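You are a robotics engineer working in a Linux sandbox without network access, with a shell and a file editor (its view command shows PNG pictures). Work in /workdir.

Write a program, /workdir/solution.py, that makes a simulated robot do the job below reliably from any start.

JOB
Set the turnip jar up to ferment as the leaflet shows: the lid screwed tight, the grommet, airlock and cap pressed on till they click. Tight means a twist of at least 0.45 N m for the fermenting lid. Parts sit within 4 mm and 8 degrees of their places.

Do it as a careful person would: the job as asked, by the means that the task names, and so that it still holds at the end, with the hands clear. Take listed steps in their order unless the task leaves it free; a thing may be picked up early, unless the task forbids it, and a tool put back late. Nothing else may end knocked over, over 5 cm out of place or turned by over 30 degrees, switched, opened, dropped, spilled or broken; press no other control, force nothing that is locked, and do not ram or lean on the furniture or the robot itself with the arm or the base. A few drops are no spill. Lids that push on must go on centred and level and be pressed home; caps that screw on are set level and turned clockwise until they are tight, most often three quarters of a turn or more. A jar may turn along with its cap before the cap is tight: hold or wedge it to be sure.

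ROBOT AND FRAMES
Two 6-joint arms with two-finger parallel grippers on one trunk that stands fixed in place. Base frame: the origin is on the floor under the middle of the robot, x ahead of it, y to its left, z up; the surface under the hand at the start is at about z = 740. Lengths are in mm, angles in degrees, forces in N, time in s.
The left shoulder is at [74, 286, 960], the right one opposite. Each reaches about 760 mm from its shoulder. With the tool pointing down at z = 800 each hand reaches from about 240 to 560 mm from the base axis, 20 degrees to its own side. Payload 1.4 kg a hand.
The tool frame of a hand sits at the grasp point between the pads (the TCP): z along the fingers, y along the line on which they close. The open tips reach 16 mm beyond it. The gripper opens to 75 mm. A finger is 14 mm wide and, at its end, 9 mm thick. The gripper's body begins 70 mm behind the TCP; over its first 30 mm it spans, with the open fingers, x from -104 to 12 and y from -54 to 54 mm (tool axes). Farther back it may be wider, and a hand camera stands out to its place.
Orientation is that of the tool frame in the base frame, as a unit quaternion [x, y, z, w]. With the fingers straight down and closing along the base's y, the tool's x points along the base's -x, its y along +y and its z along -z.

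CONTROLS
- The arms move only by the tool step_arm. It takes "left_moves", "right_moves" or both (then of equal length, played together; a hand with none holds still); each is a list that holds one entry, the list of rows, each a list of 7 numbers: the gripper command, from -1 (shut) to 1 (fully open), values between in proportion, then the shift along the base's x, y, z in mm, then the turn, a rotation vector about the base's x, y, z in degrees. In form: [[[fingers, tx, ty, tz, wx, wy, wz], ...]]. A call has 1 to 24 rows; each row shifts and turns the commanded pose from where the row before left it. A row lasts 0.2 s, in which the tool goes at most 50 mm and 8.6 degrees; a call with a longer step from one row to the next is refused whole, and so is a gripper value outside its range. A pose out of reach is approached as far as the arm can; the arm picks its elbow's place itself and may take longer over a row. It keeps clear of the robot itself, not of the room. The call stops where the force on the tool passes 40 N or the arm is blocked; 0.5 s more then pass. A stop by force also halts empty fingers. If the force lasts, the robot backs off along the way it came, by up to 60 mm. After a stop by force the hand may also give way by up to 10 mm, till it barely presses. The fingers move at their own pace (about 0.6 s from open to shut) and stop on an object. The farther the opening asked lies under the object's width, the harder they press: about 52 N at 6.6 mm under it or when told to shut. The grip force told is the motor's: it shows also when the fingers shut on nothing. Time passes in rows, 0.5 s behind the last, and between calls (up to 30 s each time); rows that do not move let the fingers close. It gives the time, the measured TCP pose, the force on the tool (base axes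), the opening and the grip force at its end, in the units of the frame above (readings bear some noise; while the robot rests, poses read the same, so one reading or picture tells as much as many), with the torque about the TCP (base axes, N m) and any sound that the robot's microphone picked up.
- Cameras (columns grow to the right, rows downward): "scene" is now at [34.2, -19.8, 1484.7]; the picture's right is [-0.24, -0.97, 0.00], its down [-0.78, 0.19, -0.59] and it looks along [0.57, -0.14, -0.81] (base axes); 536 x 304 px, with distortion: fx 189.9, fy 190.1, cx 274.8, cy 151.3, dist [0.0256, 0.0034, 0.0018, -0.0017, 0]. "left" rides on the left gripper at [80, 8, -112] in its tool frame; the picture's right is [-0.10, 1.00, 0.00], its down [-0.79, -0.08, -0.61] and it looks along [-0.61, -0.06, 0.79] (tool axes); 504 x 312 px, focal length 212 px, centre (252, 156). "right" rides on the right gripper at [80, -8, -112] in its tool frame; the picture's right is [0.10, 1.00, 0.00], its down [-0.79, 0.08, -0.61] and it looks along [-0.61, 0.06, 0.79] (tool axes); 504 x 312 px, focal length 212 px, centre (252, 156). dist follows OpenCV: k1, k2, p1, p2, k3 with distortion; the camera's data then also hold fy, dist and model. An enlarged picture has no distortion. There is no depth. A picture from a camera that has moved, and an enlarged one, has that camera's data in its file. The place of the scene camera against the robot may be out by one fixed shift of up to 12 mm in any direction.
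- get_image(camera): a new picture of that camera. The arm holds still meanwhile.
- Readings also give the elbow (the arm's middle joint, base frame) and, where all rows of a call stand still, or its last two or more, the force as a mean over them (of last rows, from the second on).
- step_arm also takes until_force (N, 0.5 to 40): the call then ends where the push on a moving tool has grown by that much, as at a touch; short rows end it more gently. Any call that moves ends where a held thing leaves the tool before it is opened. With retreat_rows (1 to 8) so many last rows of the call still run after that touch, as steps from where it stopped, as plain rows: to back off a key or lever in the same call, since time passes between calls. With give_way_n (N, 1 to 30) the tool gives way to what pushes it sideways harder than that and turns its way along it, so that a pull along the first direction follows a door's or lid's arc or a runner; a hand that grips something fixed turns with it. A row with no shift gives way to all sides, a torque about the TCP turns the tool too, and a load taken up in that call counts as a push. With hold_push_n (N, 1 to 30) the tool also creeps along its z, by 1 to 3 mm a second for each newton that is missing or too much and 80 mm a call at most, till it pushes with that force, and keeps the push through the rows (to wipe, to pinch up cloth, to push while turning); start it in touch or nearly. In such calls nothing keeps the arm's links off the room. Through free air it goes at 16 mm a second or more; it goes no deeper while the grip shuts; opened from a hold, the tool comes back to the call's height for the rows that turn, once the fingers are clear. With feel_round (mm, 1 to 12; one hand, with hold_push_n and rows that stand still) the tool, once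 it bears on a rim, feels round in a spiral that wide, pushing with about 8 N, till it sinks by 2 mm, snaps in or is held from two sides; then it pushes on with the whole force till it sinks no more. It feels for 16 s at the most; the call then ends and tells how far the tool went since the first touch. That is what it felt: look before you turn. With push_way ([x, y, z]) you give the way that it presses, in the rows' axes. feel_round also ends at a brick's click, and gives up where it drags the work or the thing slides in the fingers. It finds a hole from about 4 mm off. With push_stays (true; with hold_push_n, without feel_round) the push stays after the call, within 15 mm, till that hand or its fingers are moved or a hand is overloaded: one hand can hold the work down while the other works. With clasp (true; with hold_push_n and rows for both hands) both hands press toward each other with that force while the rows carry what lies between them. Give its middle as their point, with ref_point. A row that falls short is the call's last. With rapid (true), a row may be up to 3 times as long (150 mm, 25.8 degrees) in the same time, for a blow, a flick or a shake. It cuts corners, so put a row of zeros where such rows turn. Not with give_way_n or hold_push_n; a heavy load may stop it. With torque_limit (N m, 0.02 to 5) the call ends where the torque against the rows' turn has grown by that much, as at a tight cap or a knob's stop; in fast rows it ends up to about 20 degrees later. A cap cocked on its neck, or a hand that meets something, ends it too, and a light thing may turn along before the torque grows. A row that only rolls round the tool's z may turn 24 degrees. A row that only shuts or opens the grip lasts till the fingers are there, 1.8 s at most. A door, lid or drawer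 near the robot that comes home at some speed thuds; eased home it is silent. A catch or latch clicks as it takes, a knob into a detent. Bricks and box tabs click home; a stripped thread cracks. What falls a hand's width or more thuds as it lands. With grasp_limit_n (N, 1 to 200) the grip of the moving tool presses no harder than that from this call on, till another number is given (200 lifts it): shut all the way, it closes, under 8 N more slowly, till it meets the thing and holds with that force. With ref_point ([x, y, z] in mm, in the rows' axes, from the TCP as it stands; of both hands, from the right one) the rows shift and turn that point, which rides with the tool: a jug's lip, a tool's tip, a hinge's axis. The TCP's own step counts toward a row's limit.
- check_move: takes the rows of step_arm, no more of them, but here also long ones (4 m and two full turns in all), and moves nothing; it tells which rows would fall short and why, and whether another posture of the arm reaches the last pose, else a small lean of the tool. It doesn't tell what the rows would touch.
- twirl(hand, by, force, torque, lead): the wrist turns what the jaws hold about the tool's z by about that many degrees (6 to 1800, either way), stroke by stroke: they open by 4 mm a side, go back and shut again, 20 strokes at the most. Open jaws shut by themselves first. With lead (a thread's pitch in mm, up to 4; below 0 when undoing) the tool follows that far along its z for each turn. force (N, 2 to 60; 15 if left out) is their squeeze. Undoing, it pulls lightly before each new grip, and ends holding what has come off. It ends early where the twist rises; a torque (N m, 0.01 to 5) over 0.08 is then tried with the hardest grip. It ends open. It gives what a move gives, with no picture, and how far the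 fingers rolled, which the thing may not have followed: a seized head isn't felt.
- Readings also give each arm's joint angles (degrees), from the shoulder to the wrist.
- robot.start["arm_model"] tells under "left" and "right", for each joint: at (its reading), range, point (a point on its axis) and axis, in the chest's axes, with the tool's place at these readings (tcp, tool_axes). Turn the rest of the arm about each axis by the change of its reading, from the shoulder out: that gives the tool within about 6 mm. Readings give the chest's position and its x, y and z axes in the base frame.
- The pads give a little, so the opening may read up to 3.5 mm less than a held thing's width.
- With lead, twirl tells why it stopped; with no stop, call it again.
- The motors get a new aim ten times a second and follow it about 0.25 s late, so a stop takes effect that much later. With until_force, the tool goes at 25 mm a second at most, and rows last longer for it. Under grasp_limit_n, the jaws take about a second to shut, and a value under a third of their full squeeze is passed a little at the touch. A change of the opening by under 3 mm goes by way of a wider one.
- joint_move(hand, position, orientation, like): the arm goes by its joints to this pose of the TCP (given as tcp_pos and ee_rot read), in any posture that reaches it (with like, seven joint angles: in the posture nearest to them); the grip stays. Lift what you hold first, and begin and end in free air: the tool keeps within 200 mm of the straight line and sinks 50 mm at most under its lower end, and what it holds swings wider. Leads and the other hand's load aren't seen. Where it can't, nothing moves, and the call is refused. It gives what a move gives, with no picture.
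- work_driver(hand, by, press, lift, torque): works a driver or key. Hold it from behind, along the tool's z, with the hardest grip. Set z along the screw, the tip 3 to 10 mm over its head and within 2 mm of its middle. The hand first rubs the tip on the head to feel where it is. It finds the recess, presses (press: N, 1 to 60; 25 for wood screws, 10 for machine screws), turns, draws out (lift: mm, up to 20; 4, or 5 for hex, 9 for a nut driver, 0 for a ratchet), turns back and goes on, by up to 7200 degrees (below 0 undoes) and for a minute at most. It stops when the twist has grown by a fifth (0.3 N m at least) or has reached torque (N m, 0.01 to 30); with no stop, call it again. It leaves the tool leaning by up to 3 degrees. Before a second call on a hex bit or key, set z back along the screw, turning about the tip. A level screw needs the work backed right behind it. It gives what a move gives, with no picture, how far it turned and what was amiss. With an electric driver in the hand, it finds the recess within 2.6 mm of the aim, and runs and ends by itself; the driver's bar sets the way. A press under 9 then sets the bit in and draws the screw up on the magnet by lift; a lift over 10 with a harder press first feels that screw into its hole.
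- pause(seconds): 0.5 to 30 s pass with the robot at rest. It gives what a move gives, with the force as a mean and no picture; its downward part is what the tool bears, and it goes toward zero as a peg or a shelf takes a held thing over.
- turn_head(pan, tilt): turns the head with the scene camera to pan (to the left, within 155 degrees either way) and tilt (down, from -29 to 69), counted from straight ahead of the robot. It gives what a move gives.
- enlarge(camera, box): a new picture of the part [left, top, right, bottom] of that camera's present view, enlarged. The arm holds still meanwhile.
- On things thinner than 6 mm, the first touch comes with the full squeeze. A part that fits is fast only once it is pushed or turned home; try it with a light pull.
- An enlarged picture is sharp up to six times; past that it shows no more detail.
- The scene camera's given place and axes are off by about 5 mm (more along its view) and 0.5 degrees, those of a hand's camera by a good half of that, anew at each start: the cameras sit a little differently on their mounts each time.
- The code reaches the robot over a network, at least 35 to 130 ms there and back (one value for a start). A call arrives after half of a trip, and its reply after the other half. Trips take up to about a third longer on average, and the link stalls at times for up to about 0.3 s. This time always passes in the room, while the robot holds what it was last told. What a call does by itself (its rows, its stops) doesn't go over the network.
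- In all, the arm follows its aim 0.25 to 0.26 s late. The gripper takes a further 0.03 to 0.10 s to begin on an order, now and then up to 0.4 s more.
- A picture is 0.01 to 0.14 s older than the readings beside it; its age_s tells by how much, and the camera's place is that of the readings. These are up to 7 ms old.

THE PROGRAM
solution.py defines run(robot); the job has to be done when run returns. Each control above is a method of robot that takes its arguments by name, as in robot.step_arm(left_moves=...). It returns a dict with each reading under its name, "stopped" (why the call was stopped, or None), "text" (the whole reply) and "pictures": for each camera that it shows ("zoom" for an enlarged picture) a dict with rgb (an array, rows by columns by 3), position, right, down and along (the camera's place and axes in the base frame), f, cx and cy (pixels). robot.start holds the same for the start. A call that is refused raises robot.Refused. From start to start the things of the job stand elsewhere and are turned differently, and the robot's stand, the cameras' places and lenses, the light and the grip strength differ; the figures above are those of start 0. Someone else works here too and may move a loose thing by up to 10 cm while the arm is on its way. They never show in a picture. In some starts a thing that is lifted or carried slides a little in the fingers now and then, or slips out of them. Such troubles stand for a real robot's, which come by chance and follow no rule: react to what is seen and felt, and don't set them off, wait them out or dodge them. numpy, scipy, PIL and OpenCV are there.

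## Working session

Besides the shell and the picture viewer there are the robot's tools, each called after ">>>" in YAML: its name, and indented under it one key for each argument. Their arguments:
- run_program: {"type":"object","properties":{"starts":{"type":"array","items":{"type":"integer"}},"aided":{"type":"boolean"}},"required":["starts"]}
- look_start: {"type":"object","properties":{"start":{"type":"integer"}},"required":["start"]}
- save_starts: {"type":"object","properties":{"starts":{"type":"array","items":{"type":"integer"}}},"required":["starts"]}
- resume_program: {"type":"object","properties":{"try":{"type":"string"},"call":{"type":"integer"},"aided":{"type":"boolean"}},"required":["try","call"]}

Start 0 reads:
time_s: 0.0
left_tcp_pos: [268.1, 48.2, 1005.7]
left_ee_rot: [0.006, 1.0, -0.001, 0.003]
left_force: [-0.4, -0.7, 0.6]
left_moment: [-0.03, -0.02, 0.01]
left_finger_gap: 75.1
left_grip_force: 0.1
left_joint angles: [45.1, 19.0, 0.0, 76.3, 84.4, 90.1, 44.4]
left_elbow: [132.9, 224.8, 1212.0]
right_tcp_pos: [285.8, -174.7, 1003.9]
right_ee_rot: [-0.009, 1.0, -0.003, 0.004]
right_force: [-0.8, 0.5, 0.9]
right_moment: [0.0, 0.0, 0.01]
right_finger_gap: 75.0
right_grip_force: 0.1
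right_joint angles: [25.3, 5.6, 0.0, 93.3, 81.0, 90.5, 24.3]
right_elbow: [98.1, -278.9, 1219.7]
chest position: [-0.2, -0.2, 960.0]
chest axes: [[1.0, 0.0004, 0.0], [-0.0004, 1.0, 0.0], [0.0, 0.0, 1.0]]
head pan, tilt: [-13.8, 53.7]
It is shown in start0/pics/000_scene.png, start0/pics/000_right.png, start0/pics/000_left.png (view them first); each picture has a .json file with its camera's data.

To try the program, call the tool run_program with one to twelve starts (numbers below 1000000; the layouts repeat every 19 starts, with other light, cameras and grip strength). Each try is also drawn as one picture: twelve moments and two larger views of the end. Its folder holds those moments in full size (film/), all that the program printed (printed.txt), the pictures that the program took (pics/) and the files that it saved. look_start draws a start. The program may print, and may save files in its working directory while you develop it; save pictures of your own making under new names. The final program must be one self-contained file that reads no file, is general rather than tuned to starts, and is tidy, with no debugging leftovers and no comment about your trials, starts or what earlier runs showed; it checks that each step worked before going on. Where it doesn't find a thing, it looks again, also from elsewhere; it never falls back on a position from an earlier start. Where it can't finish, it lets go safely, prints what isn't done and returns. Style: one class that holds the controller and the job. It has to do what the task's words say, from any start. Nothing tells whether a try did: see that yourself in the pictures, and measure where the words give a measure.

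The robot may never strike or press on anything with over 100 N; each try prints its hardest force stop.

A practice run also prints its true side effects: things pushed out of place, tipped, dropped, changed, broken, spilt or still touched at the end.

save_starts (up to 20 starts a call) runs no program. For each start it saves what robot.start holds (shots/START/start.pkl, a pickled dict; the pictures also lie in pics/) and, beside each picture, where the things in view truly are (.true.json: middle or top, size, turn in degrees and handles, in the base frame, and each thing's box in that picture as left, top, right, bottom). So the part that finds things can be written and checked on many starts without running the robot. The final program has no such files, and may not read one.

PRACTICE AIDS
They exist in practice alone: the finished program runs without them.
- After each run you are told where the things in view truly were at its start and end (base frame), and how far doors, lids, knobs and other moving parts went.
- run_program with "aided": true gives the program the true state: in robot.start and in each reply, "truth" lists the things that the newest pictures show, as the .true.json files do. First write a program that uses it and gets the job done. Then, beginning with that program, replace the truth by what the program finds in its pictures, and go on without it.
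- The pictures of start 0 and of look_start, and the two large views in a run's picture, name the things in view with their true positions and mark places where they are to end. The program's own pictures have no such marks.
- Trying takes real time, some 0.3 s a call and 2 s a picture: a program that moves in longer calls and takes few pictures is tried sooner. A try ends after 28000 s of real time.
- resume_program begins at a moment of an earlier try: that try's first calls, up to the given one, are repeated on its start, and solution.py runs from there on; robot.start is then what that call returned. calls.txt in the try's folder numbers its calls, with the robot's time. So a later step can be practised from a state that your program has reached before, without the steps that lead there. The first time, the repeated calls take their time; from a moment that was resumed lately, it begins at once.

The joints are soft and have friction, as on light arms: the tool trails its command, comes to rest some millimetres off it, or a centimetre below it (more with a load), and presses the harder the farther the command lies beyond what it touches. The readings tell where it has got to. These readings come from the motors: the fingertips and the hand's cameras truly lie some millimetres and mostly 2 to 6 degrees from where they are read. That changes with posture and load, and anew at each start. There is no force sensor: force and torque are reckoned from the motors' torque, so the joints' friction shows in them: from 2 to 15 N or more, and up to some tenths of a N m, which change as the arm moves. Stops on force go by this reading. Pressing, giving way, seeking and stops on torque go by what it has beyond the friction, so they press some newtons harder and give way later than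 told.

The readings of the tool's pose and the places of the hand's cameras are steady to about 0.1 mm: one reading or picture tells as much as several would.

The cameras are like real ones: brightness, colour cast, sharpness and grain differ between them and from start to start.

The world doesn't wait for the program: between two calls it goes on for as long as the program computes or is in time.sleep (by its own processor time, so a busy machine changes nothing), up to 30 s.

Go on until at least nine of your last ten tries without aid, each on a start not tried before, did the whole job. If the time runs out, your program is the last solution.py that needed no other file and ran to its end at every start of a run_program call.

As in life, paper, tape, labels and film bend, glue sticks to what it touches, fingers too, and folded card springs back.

```bash
cd /workdir; ls -laR . | head -50; cat start0/pics/*.json; nproc; free -g; python3 -c "import cv2, scipy, numpy; print(cv2.__version__, scipy.__version__, numpy.__version__)"; pip list 2>/dev/null
```

```text
.:
total 16
drwxr-xr-x  4 agent agent 4096 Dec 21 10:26 .
drwxr-xr-x 22 root  root  4096 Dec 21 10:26 ..
drwxr-xr-x  2 agent agent 4096 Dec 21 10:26 pics
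drwxr-xr-x  3 agent agent 4096 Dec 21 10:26 start0

./pics:
total 8
drwxr-xr-x 2 agent agent 4096 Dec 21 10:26 .
drwxr-xr-x 4 agent agent 4096 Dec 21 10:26 ..

./start0:
total 12
drwxr-xr-x 3 agent agent 4096 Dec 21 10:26 .
drwxr-xr-x 4 agent agent 4096 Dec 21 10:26 ..
drwxr-xr-x 2 agent agent 4096 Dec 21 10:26 pics

./start0/pics:
total 696
drwxr-xr-x 2 agent agent   4096 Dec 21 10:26 .
drwxr-xr-x 3 agent agent   4096 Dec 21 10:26 ..
-rw-r--r-- 1 agent agent    196 Jan  1  1970 000_left.json
-rw-r--r-- 1 agent agent 242724 Jan  1  1970 000_left.png
-rw-r--r-- 1 agent agent    196 Jan  1  1970 000_right.json
-rw-r--r-- 1 agent agent 222707 Jan  1  1970 000_right.png
-rw-r--r-- 1 agent agent    272 Jan  1  1970 000_scene.json
-rw-r--r-- 1 agent agent 217154 Jan  1  1970 000_scene.png
{"position": [187.9, 56.8, 1116.9], "right": [0.1099, 0.9939, -0.0005], "down": [0.7829, -0.0862, 0.6162], "along": [0.6124, -0.0681, -0.7877], "f": 212.0, "cx": 252.0, "cy": 156.0, "age_s": 0.03}{"position": [206.1, -183.1, 1115.5], "right": [-0.1137, 0.9935, -0.0067], "down": [0.7813, 0.0937, 0.617], "along": [0.6137, 0.065, -0.7869], "f": 212.0, "cx": 252.0, "cy": 156.0, "age_s": 0.034}{"position": [34.2, -19.8, 1484.7], "right": [-0.239, -0.971, 0.0], "down": [-0.7828, 0.1927, -0.5917], "along": [0.5745, -0.1414, -0.8062], "f": 189.9, "cx": 274.8, "cy": 151.3, "fy": 190.1, "dist": [0.0256, 0.0034, 0.0018, -0.0017, 0], "model": "radial", "age_s": 0.021}2
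               total        used        free      shared  buff/cache   available
Mem:               3           0           3           0           0           3
Swap:              0           0           0
4.12.0 1.16.1 2.3.5
```

View /workdir/start0/pics/000_scene.png

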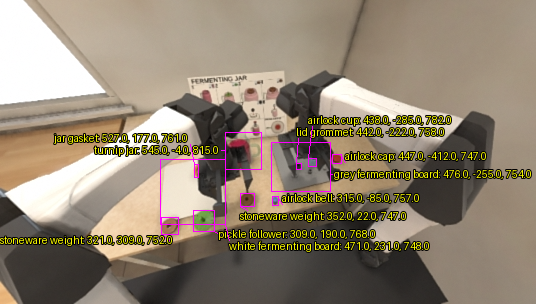

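View /workdir/start0/pics/000_right.png

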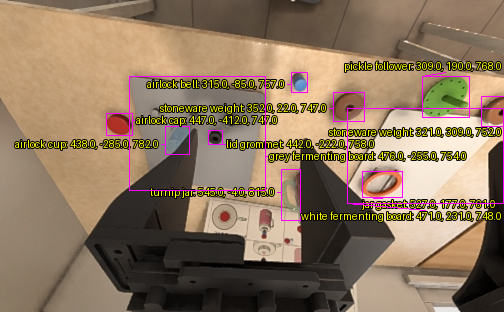

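View /workdir/start0/pics/000_left.png

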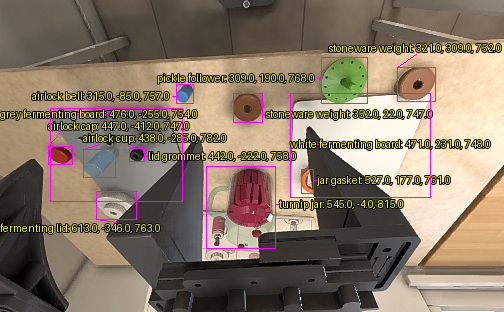

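```bash
cd /workdir; cat > solution.py <<'E'
import numpy as np, pickle
def run(robot):
    print({k:v for k,v in robot.start.items() if k not in('pictures',)})
    r=robot.step_arm(left_moves=[[[1,0,25,0,0,0,0]]*10], right_moves=[[[1,0,-20,0,0,0,0]]*10])
    print(r['text']); print(r.keys()); print(r['pictures'].keys())
    r=robot.get_image(camera='scene')
    print(r['text'])
    r=robot.enlarge(camera='scene', box=[180,60,300,140])
    print(r['text']); print({k:v for k,v in r['pictures']['zoom'].items() if k!='rgb'}, r['pictures']['zoom']['rgb'].shape)
    r=robot.enlarge(camera='scene', box=[180,65,240,105])
    r=robot.enlarge(camera='scene', box=[230,65,290,105])
    r=robot.enlarge(camera='scene', box=[180,100,240,140])
    r=robot.enlarge(camera='scene', box=[230,100,290,140])
    r=robot.enlarge(camera='scene', box=[150,120,260,240])
    r=robot.enlarge(camera='scene', box=[250,110,370,220])
E
```

```text
(no output)
```

>>> run_program:
  starts: [0]
  aided: true

```text
start 0: the program ran to its end; ended at 3 s after 9 calls; force stops 0; side effects: none; picture: runs/001_start0/film.png
truly, at the start (base frame, mm): turnip jar middle [545.0, -4.0, 815.0], turned 78.0 degrees; pickle follower middle [309.0, 190.0, 768.0], turned 14.0 degrees; stoneware weight middle [352.0, 22.0, 747.0], turned -129.0 degrees; stoneware weight middle [321.0, 309.0, 752.0], turned 110.0 degrees; jar gasket middle [527.0, 177.0, 761.0], turned -89.0 degrees; airlock bell middle [315.0, -85.0, 757.0], turned 97.0 degrees; fermenting lid middle [613.0, -346.0, 763.0], turned 91.0 degrees; lid grommet middle [442.0, -222.0, 758.0], turned 144.0 degrees; airlock cup middle [438.0, -285.0, 782.0], turned 110.0 degrees; airlock cap middle [447.0, -412.0, 747.0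], turned 142.0 degrees; grey fermenting board middle [476.0, -255.0, 754.0], turned -90.0 degrees; white fermenting board middle [471.0, 231.0, 748.0], turned -89.0 degrees
truly, at the end (base frame, mm): turnip jar middle [545.0, -4.0, 815.0], turned 78.0 degrees; pickle follower middle [309.0, 190.0, 768.0], turned 14.0 degrees; stoneware weight middle [352.0, 22.0, 747.0], turned -129.0 degrees; stoneware weight middle [321.0, 309.0, 752.0], turned 110.0 degrees; jar gasket middle [527.0, 177.0, 761.0], turned -89.0 degrees; airlock bell middle [315.0, -85.0, 757.0], turned 97.0 degrees; fermenting lid middle [613.0, -346.0, 763.0], turned 91.0 degrees; lid grommet middle [442.0, -222.0, 758.0], turned 144.0 degrees; airlock cup middle [438.0, -285.0, 782.0], turned 110.0 degrees; airlock cap middle [447.0, -412.0, 747.0], turned 142.0 degrees; white fermenting board middle [471.0, 231.0, 748.0], turned -89.0 degrees; grey fermenting board middle [476.0, -255.0, 754.0], turned -90.0 degrees
se, False, False, False], 'tcp': [268.2, 48.1, 45.8], 'tool_axes': [[-0.9999, 0.0122, -0.0048], [0.0122, 0.9999, -0.0018], [0.0047, -0.0019, -1.0]]}, 'right': {'at': [25.26, 5.57, 0.0, 93.27, 80.99, 90.5, 24.3], 'range': [[-148.0, 173.0], [-88.0, 118.0], [0.0, 0.0], [2.0, 175.0], [-88.0, 88.0], [2.0, 178.0], [-118.0, 118.0]], 'point': [[60.0, -300.0, -40.9], [78.1, -291.4, 0.0], [78.1, -291.4, 0.0], [101.2, -280.5, 262.8], [328.5, -173.3, 284.4], [364.5, -156.3, 210.5], [329.0, -173.4, 175.1]], 'axis': [[0.0, 0.0, 1.0], [-0.4267, 0.9044, 0.0], [0.0, 0.0, 0.0], [-0.4267, 0.9044, 0.0], [-0.4267, 0.9044, 0.0], [-0.9044, -0.4267, -0.003], [0.0064, -0.0066, -1.0]], 'slides': [False, False, False, False, False, False, False], 'tcp': [285.8, -175.0, 43.8], 'tool_axes': [[-0.9998, -0.0168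, -0.0063], [-0.0167, 0.9998, -0.0068], [0.0064, -0.0066, -1.0]]}}}
time_s: 2.6
left_tcp_pos: [270.7, 298.8, 1006.2]
left_ee_rot: [-0.009, 1.0, 0.005, -0.001]
left_force: [3.5, -0.6, 1.4]
left_moment: [0.0, -0.01, 0.06]
left_finger_gap: 75.1
left_grip_force: 0.1
left_joint angles: [0.5, -3.6, 0.0, 102.1, 81.5, 90.6, 1.5]
left_elbow: [65.0, 299.6, 1224.6]
right_tcp_pos: [279.0, -373.4, 1003.2]
right_ee_rot: [0.004, 1.0, -0.009, -0.005]
right_force: [-3.1, 0.7, -1.0]
right_moment: [-0.04, 0.04, -0.05]
right_finger_gap: 75.0
right_grip_force: 0.1
right_joint angles: [-15.0, 0.6, 0.0, 98.8, 80.9, 91.2, -14.5]
right_elbow: [82.6, -303.8, 1221.0]
left joints allow a turn about the tool's z of: [120.0, -120.0]
right joints allow a turn about the tool's z of: [140.0, -100.0]
chest position: [-0.2, -0.2, 960.0]
chest axes: [[1.0, 0.0, 0.0], [0.0, 1.0, 0.0], [0.0, 0.0, 1.0]]
head pan, tilt: [-13.8, 53.7]
dict_keys(['stopped', 'text', 'time_s', 'left_tcp_pos', 'left_ee_rot', 'left_force', 'left_moment', 'left_finger_gap', 'left_grip_force', 'left_joint angles', 'left_elbow', 'right_tcp_pos', 'right_ee_rot', 'right_force', 'right_moment', 'right_finger_gap', 'right_grip_force', 'right_joint angles', 'right_elbow', "left joints allow a turn about the tool's z of", "right joints allow a turn about the tool's z of", 'chest position', 'chest axes', 'head pan, tilt', 'truth', 'pictures'])
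dict_keys([])
taken
3.85 times; it has an f, cx and cy of its own
{'position': array([  34.2,  -19.8, 1484.7]), 'right': array([-0.2394, -0.9709,  0.    ]), 'down': array([-0.7828,  0.193 , -0.5917]), 'along': array([ 0.5745, -0.1416, -0.8062]), 'f': 730.3, 'cx': 400.1, 'cy': 349.6, 'age_s': 0.026} (306, 536, 3)
```

>>> save_starts:
  starts: [0,1,2,3,4,5,6,7,8,9,10,11,12,13,14,15,16,17,18]

```text
shots/0: start.pkl, pics/000_scene.true.json, pics/000_right.true.json, pics/000_left.true.json
shots/1: start.pkl, pics/000_scene.true.json, pics/000_right.true.json, pics/000_left.true.json
shots/2: start.pkl, pics/000_scene.true.json, pics/000_right.true.json, pics/000_left.true.json
shots/3: start.pkl, pics/000_scene.true.json, pics/000_right.true.json, pics/000_left.true.json
shots/4: start.pkl, pics/000_scene.true.json, pics/000_right.true.json, pics/000_left.true.json
shots/5: start.pkl, pics/000_scene.true.json, pics/000_right.true.json, pics/000_left.true.json
shots/6: start.pkl, pics/000_scene.true.json, pics/000_right.true.json, pics/000_left.true.json
shots/7: start.pkl, pics/000_scene.true.json, pics/000_right.true.json, pics/000_left.true.json
shots/8: start.pkl, pics/000_scene.true.json, pics/000_right.true.json, pics/000_left.true.json
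shots/9: start.pkl, pics/000_scene.true.json, pics/000_right.true.json, pics/000_left.true.json
shots/10: start.pkl, pics/000_scene.true.json, pics/000_right.true.json, pics/000_left.true.json
shots/11: start.pkl, pics/000_scene.true.json, pics/000_right.true.json, pics/000_left.true.json
shots/12: start.pkl, pics/000_scene.true.json, pics/000_right.true.json, pics/000_left.true.json
shots/13: start.pkl, pics/000_scene.true.json, pics/000_right.true.json, pics/000_left.true.json
shots/14: start.pkl, pics/000_scene.true.json, pics/000_right.true.json, pics/000_left.true.json
shots/15: start.pkl, pics/000_scene.true.json, pics/000_right.true.json, pics/000_left.true.json
shots/16: start.pkl, pics/000_scene.true.json, pics/000_right.true.json, pics/000_left.true.json
shots/17: start.pkl, pics/000_scene.true.json, pics/000_right.true.json, pics/000_left.true.json
shots/18: start.pkl, pics/000_scene.true.json, pics/000_right.true.json, pics/000_left.true.json
```

```bash
cd /workdir; ls -R runs/001_start0; cat runs/001_start0/printed.txt | head -c 9000; echo; cat runs/001_start0/calls.txt; cat shots/0/pics/000_scene.true.json
```

```text
runs/001_start0:
calls.txt
film
film.png
pics
printed.txt
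solution.py

runs/001_start0/film:
00_0s.png
01_0s.png
02_0s.png
03_3s.png
04_3s.png
05_3s.png
06_3s.png
07_3s.png
08_3s.png
09_3s.png
10_3s.png
11_3s.png

runs/001_start0/pics:
000_left.json
000_left.png
000_right.json
000_right.png
000_scene.json
000_scene.png
002_scene.json
002_scene.png
003_zoom.json
003_zoom.png
004_zoom.json
004_zoom.png
005_zoom.json
005_zoom.png
006_zoom.json
006_zoom.png
007_zoom.json
007_zoom.png
008_zoom.json
008_zoom.png
009_zoom.json
009_zoom.png
{'stopped': None, 'text': 'time_s: 0.0\nleft_tcp_pos: [268.1, 48.2, 1005.7]\nleft_ee_rot: [0.006, 1.0, -0.001, 0.003]\nleft_force: [-0.4, -0.7, 0.6]\nleft_moment: [-0.03, -0.02, 0.01]\nleft_finger_gap: 75.1\nleft_grip_force: 0.1\nleft_joint angles: [45.1, 19.0, 0.0, 76.3, 84.4, 90.1, 44.4]\nleft_elbow: [132.9, 224.8, 1212.0]\nright_tcp_pos: [285.8, -174.7, 1003.9]\nright_ee_rot: [-0.009, 1.0, -0.003, 0.004]\nright_force: [-0.8, 0.5, 0.9]\nright_moment: [0.0, 0.0, 0.01]\nright_finger_gap: 75.0\nright_grip_force: 0.1\nright_joint angles: [25.3, 5.6, 0.0, 93.3, 81.0, 90.5, 24.3]\nright_elbow: [98.1, -278.9, 1219.7]\nchest position: [-0.2, -0.2, 960.0]\nchest axes: [[1.0, 0.0004, 0.0], [-0.0004, 1.0, 0.0], [0.0, 0.0, 1.0]]\nhead pan, tilt: [-13.8, 53.7]', 'time_s': 0.0, 'left_tcp_pos': [268.1, 48.2, 1005.7], 'left_ee_rot': [0.006, 1.0, -0.001, 0.003], 'left_force': [-0.4, -0.7, 0.6], 'left_moment': [-0.03, -0.02, 0.01], 'left_finger_gap': 75.1, 'left_grip_force': 0.1, 'left_joint angles': [45.1, 19.0, 0.0, 76.3, 84.4, 90.1, 44.4], 'left_elbow': [132.9, 224.8, 1212.0], 'right_tcp_pos': [285.8, -174.7, 1003.9], 'right_ee_rot': [-0.009, 1.0, -0.003, 0.004], 'right_force': [-0.8, 0.5, 0.9], 'right_moment': [0.0, 0.0, 0.01], 'right_finger_gap': 75.0, 'right_grip_force': 0.1, 'right_joint angles': [25.3, 5.6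, 0.0, 93.3, 81.0, 90.5, 24.3], 'right_elbow': [98.1, -278.9, 1219.7], 'chest position': [-0.2, -0.2, 960.0], 'chest axes': [[1.0, 0.0004, 0.0], [-0.0004, 1.0, 0.0], [0.0, 0.0, 1.0]], 'head pan, tilt': [-13.8, 53.7], 'truth': [{'name': 'turnip jar', 'centre': [545.0, -4.0, 815.0], 'size': [147.0, 104.0, 150.0], 'yaw': 78.0, 'tilt': 0, 'foot_top_z': [740.0, 890.0]}, {'name': 'pickle follower', 'centre': [309.0, 190.0, 768.0], 'size': [75.0, 75.0, 48.0], 'yaw': 14.0, 'tilt': 7, 'foot_top_z': [739.0, 797.0]}, {'name': 'stoneware weight', 'centre': [352.0, 22.0, 747.0], 'size': [54.0, 54.0, 14.0], 'yaw': -129.0, 'tilt': 0, 'foot_top_z': [740.0, 754.0]}, {'name': 'stoneware weight', 'centre': [321.0, 309.0, 752.0], 'size': [54.0, 54.0, 14.0], 'yaw': 110.0, 'tilt': 11, 'foot_top_z': [738.0, 765.0]}, {'name': 'jar gasket', 'centre': [527.0, 177.0, 761.0], 'size': [90.0, 90.0, 10.0], 'yaw': -89.0, 'tilt': 0, 'foot_top_z': [756.0, 766.0]}, {'name': 'airlock bell', 'centre': [315.0, -85.0, 757.0], 'size': [21.0, 21.0, 34.0], 'yaw': 97.0, 'tilt': 0, 'foot_top_z': [740.0, 774.0]}, {'name': 'fermenting lid', 'centre': [613.0, -346.0, 763.0], 'size': [100.0, 100.0, 36.0], 'yaw': 91.0, 'tilt': 6, 'foot_top_z': [738.0, 788.0]}, {'name': 'lid grommet', 'centre': [442.0, -222.0, 758.0], 'size': [26.0, 26.0, 21.0], 'yaw': 144.0, 'tilt': 0, 'foot_top_z': [748.0, 769.0]}, {'name': 'airlock cup', 'centre': [438.0, -285.0, 782.0], 'size': [36.0, 36.0, 68.0], 'yaw': 110.0, 'tilt': 0, 'foot_top_z': [748.0, 816.0]}, {'name': 'airlock cap', 'centre': [447.0, -412.0, 747.0], 'size': [42.0, 42.0, 14.0], 'yaw': 142.0, 'tilt': 0, 'foot_top_z': [740.0, 754.0]}, {'name': 'grey fermenting board', 'centre': [476.0, -255.0, 754.0], 'size': [240.0, 260.0, 28.0], 'yaw': -90.0, 'tilt': 0, 'foot_top_z': [740.0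, 768.0]}, {'name': 'white fermenting board', 'centre': [471.0, 231.0, 748.0], 'size': [240.0, 260.0, 16.0], 'yaw': -89.0, 'tilt': 0, 'foot_top_z': [740.0, 756.0]}], 'arm_model': {'left': {'at': [45.08, 19.05, 0.0, 76.33, 84.35, 90.12, 44.38], 'range': [[-148.0, 173.0], [-88.0, 118.0], [0.0, 0.0], [2.0, 175.0], [-88.0, 88.0], [2.0, 178.0], [-118.0, 118.0]], 'point': [[60.0, 300.0, -40.9], [74.1, 285.8, 0.0], [74.1, 285.8, 0.0], [134.9, 224.8, 249.5], [311.1, 48.1, 286.3], [339.3, 19.9, 212.5], [311.6, 47.8, 177.0]], 'axis': [[0.0, 0.0, -1.0], [0.7081, 0.7061, 0.0], [0.0, 0.0, 0.0], [0.7081, 0.7061, 0.0], [0.7081, 0.7061, 0.0], [0.7061, -0.7081, 0.0047], [-0.0047, 0.0019, 1.0]], 'slides': [False, False, False, False, False, False, False], 'tcp': [268.2, 48.1, 45.8], 'tool_axes': [[-0.9999, 0.0122, -0.0048], [0.0122, 0.9999, -0.0018], [0.0047, -0.0019, -1.0]]}, 'right': {'at': [25.26, 5.57, 0.0, 93.27, 80.99, 90.5, 24.3], 'range': [[-148.0, 173.0], [-88.0, 118.0], [0.0, 0.0], [2.0, 175.0], [-88.0, 88.0], [2.0, 178.0], [-118.0, 118.0]], 'point': [[60.0, -300.0, -40.9], [78.1, -291.4, 0.0], [78.1, -291.4, 0.0], [101.2, -280.5, 262.8], [328.5, -173.3, 284.4], [364.5, -156.3, 210.5], [329.0, -173.4, 175.1]], 'axis': [[0.0, 0.0, 1.0], [-0.4267, 0.9044, 0.0], [0.0, 0.0, 0.0], [-0.4267, 0.9044, 0.0], [-0.4267, 0.9044, 0.0], [-0.9044, -0.4267, -0.003], [0.0064, -0.0066, -1.0]], 'slides': [False, False, False, False, False, False, False], 'tcp': [285.8, -175.0, 43.8], 'tool_axes': [[-0.9998, -0.0168, -0.0063], [-0.0167, 0.9998, -0.0068], [0.0064, -0.0066, -1.0]]}}}
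time_s: 2.6
left_tcp_pos: [270.7, 298.8, 1006.2]
left_ee_rot: [-0.009, 1.0, 0.005, -0.001]
left_force: [3.5, -0.6, 1.4]
left_moment: [0.0, -0.01, 0.06]
left_finger_gap: 75.1
left_grip_force: 0.1
left_joint angles: [0.5, -3.6, 0.0, 102.1, 81.5, 90.6, 1.5]
left_elbow: [65.0, 299.6, 1224.6]
right_tcp_pos: [279.0, -373.4, 1003.2]
right_ee_rot: [0.004, 1.0, -0.009, -0.005]
right_force: [-3.1, 0.7, -1.0]
right_moment: [-0.04, 0.04, -0.05]
right_finger_gap: 75.0
right_grip_force: 0.1
right_joint angles: [-15.0, 0.6, 0.0, 98.8, 80.9, 91.2, -14.5]
right_elbow: [82.6, -303.8, 1221.0]
left joints allow a turn about the tool's z of: [120.0, -120.0]
right joints allow a turn about the tool's z of: [140.0, -100.0]
chest position: [-0.2, -0.2, 960.0]
chest axes: [[1.0, 0.0, 0.0], [0.0, 1.0, 0.0], [0.0, 0.0, 1.0]]
head pan, tilt: [-13.8, 53.7]
dict_keys(['stopped', 'text', 'time_s', 'left_tcp_pos', 'left_ee_rot', 'left_force', 'left_moment', 'left_finger_gap', 'left_grip_force', 'left_joint angles', 'left_elbow', 'right_tcp_pos', 'right_ee_rot', 'right_force', 'right_moment', 'right_finger_gap', 'right_grip_force', 'right_joint angles', 'right_elbow', "left joints allow a turn about the tool's z of", "right joints allow a turn about the tool's z of", 'chest position', 'chest axes', 'head pan, tilt', 'truth', 'pictures'])
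dict_keys([])
taken
3.85 times; it has an f, cx and cy of its own
{'position': array([  34.2,  -19.8, 1484.7]), 'right': array([-0.2394, -0.9709,  0.    ]), 'down': array([-0.7828,  0.193 , -0.5917]), 'along': array([ 0.5745, -0.1416, -0.8062]), 'f': 730.3, 'cx': 400.1, 'cy': 349.6, 'age_s': 0.026} (306, 536, 3)

1 2.6 s step_arm
2 2.7 s get_image
3 2.8 s enlarge
4 2.8 s enlarge
5 2.9 s enlarge
6 3.0 s enlarge
7 3.1 s enlarge
8 3.1 s enlarge
9 3.2 s enlarge
{"time_s": 0.0, "things": [{"name": "turnip jar", "centre": [545.0, -4.0, 815.0], "size": [147.0, 104.0, 150.0], "yaw": 78.0, "tilt": 0, "foot_top_z": [740.0, 890.0], "box": [225, 132, 261, 169]}, {"name": "pickle follower", "centre": [309.0, 190.0, 768.0], "size": [75.0, 75.0, 48.0], "yaw": 14.0, "tilt": 7, "foot_top_z": [739.0, 797.0], "box": [193, 210, 214, 231]}, {"name": "stoneware weight", "centre": [352.0, 22.0, 747.0], "size": [54.0, 54.0, 14.0], "yaw": -129.0, "tilt": 0, "foot_top_z": [740.0, 754.0], "box": [240, 193, 254, 206]}, {"name": "stoneware weight", "centre": [321.0, 309.0, 752.0], "size": [54.0, 54.0, 14.0], "yaw": 110.0, "tilt": 11, "foot_top_z": [738.0, 765.0], "box": [161, 217, 178, 234]}, {"name": "jar gasket", "centre": [527.0, 177.0, 761.0], "size": [90.0, 90.0, 10.0], "yaw": -89.0, "tilt": 0, "foot_top_z": [756.0, 766.0], "box": [194, 164, 198, 177]}, {"name": "airlock bell", "centre": [315.0, -85.0, 757.0], "size": [21.0, 21.0, 34.0], "yaw": 97.0, "tilt": 0, "foot_top_z": [740.0, 774.0], "box": [272, 196, 278, 205]}, {"name": "fermenting lid", "centre": [613.0, -346.0, 763.0], "size": [100.0, 100.0, 36.0], "yaw": 91.0, "tilt": 6, "foot_top_z": [738.0, 788.0]}, {"name": "lid grommet", "centre": [442.0, -222.0, 758.0], "size": [26.0, 26.0, 21.0], "yaw": 144.0, "tilt": 0, "foot_top_z": [748.0,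 769.0], "box": [296, 163, 301, 169]}, {"name": "airlock cup", "centre": [438.0, -285.0, 782.0], "size": [36.0, 36.0, 68.0], "yaw": 110.0, "tilt": 0, "foot_top_z": [748.0, 816.0], "box": [308, 158, 316, 166]}, {"name": "airlock cap", "centre": [447.0, -412.0, 747.0], "size": [42.0, 42.0, 14.0], "yaw": 142.0, "tilt": 0, "foot_top_z": [740.0, 754.0], "box": [332, 154, 341, 163]}, {"name": "grey fermenting board", "centre": [476.0, -255.0, 754.0], "size": [240.0, 260.0, 28.0], "yaw": -90.0, "tilt": 0, "foot_top_z": [740.0, 768.0], "box": [271, 142, 330, 191]}, {"name": "white fermenting board", "centre": [471.0, 231.0, 748.0], "size": [240.0, 260.0, 16.0], "yaw": -89.0, "tilt": 0, "foot_top_z": [740.0, 756.0], "box": [160, 159, 225, 224]}]}
```

View /workdir/runs/001_start0/film.png

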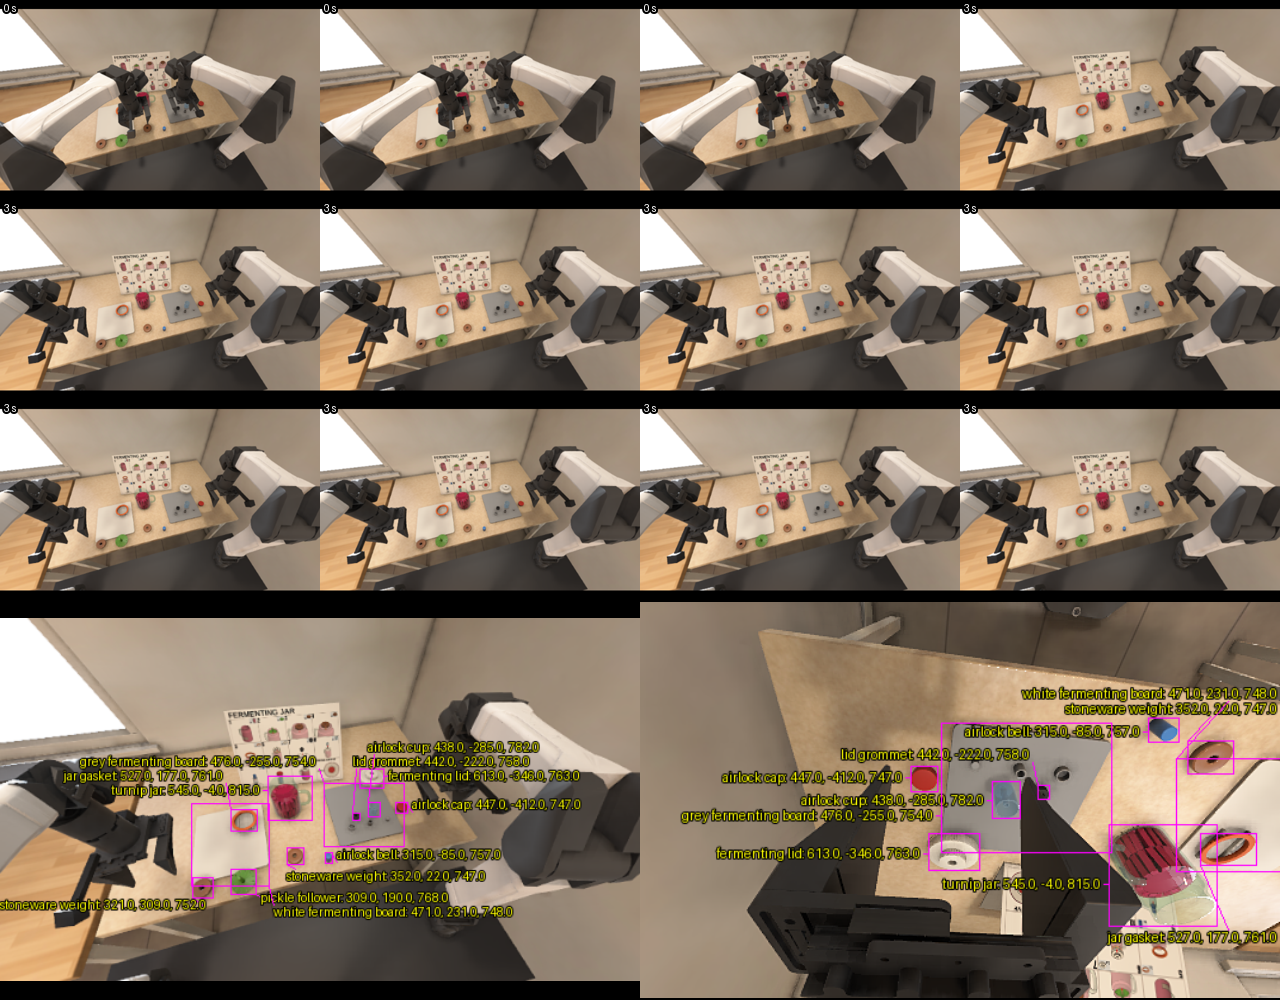

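```bash
cd /workdir; mkdir -p tmp; cat > mont.py <<'E'
import sys, cv2, numpy as np
def mont(files, out, cols=2, scale=1.0, label=True):
    ims=[cv2.imread(f) if isinstance(f,str) else f for f in files]
    ims=[cv2.resize(i,None,fx=scale,fy=scale,interpolation=cv2.INTER_CUBIC) for i in ims]
    h=max(i.shape[0] for i in ims); w=max(i.shape[1] for i in ims)
    rows=(len(ims)+cols-1)//cols
    M=np.zeros((rows*h,cols*w,3),np.uint8)
    for k,i in enumerate(ims):
        r,c=divmod(k,cols); M[r*h:r*h+i.shape[0],c*w:c*w+i.shape[1]]=i
        if label and isinstance(files[k],str):
            cv2.putText(M,files[k].split('/')[-1][:-4],(c*w+3,r*h+12),0,0.4,(0,255,255),1)
    cv2.imwrite(out,M)
if __name__=='__main__':
    mont(sys.argv[4:],sys.argv[1],int(sys.argv[2]),float(sys.argv[3]))
E
P=runs/001_start0/pics; python3 mont.py tmp/a.png 2 1.4 $P/003_zoom.png $P/004_zoom.png $P/005_zoom.png $P/006_zoom.png $P/007_zoom.png $P/002_scene.png;  python3 mont.py tmp/b.png 2 2 $P/008_zoom.png $P/009_zoom.png
```

```text
(no output)
```

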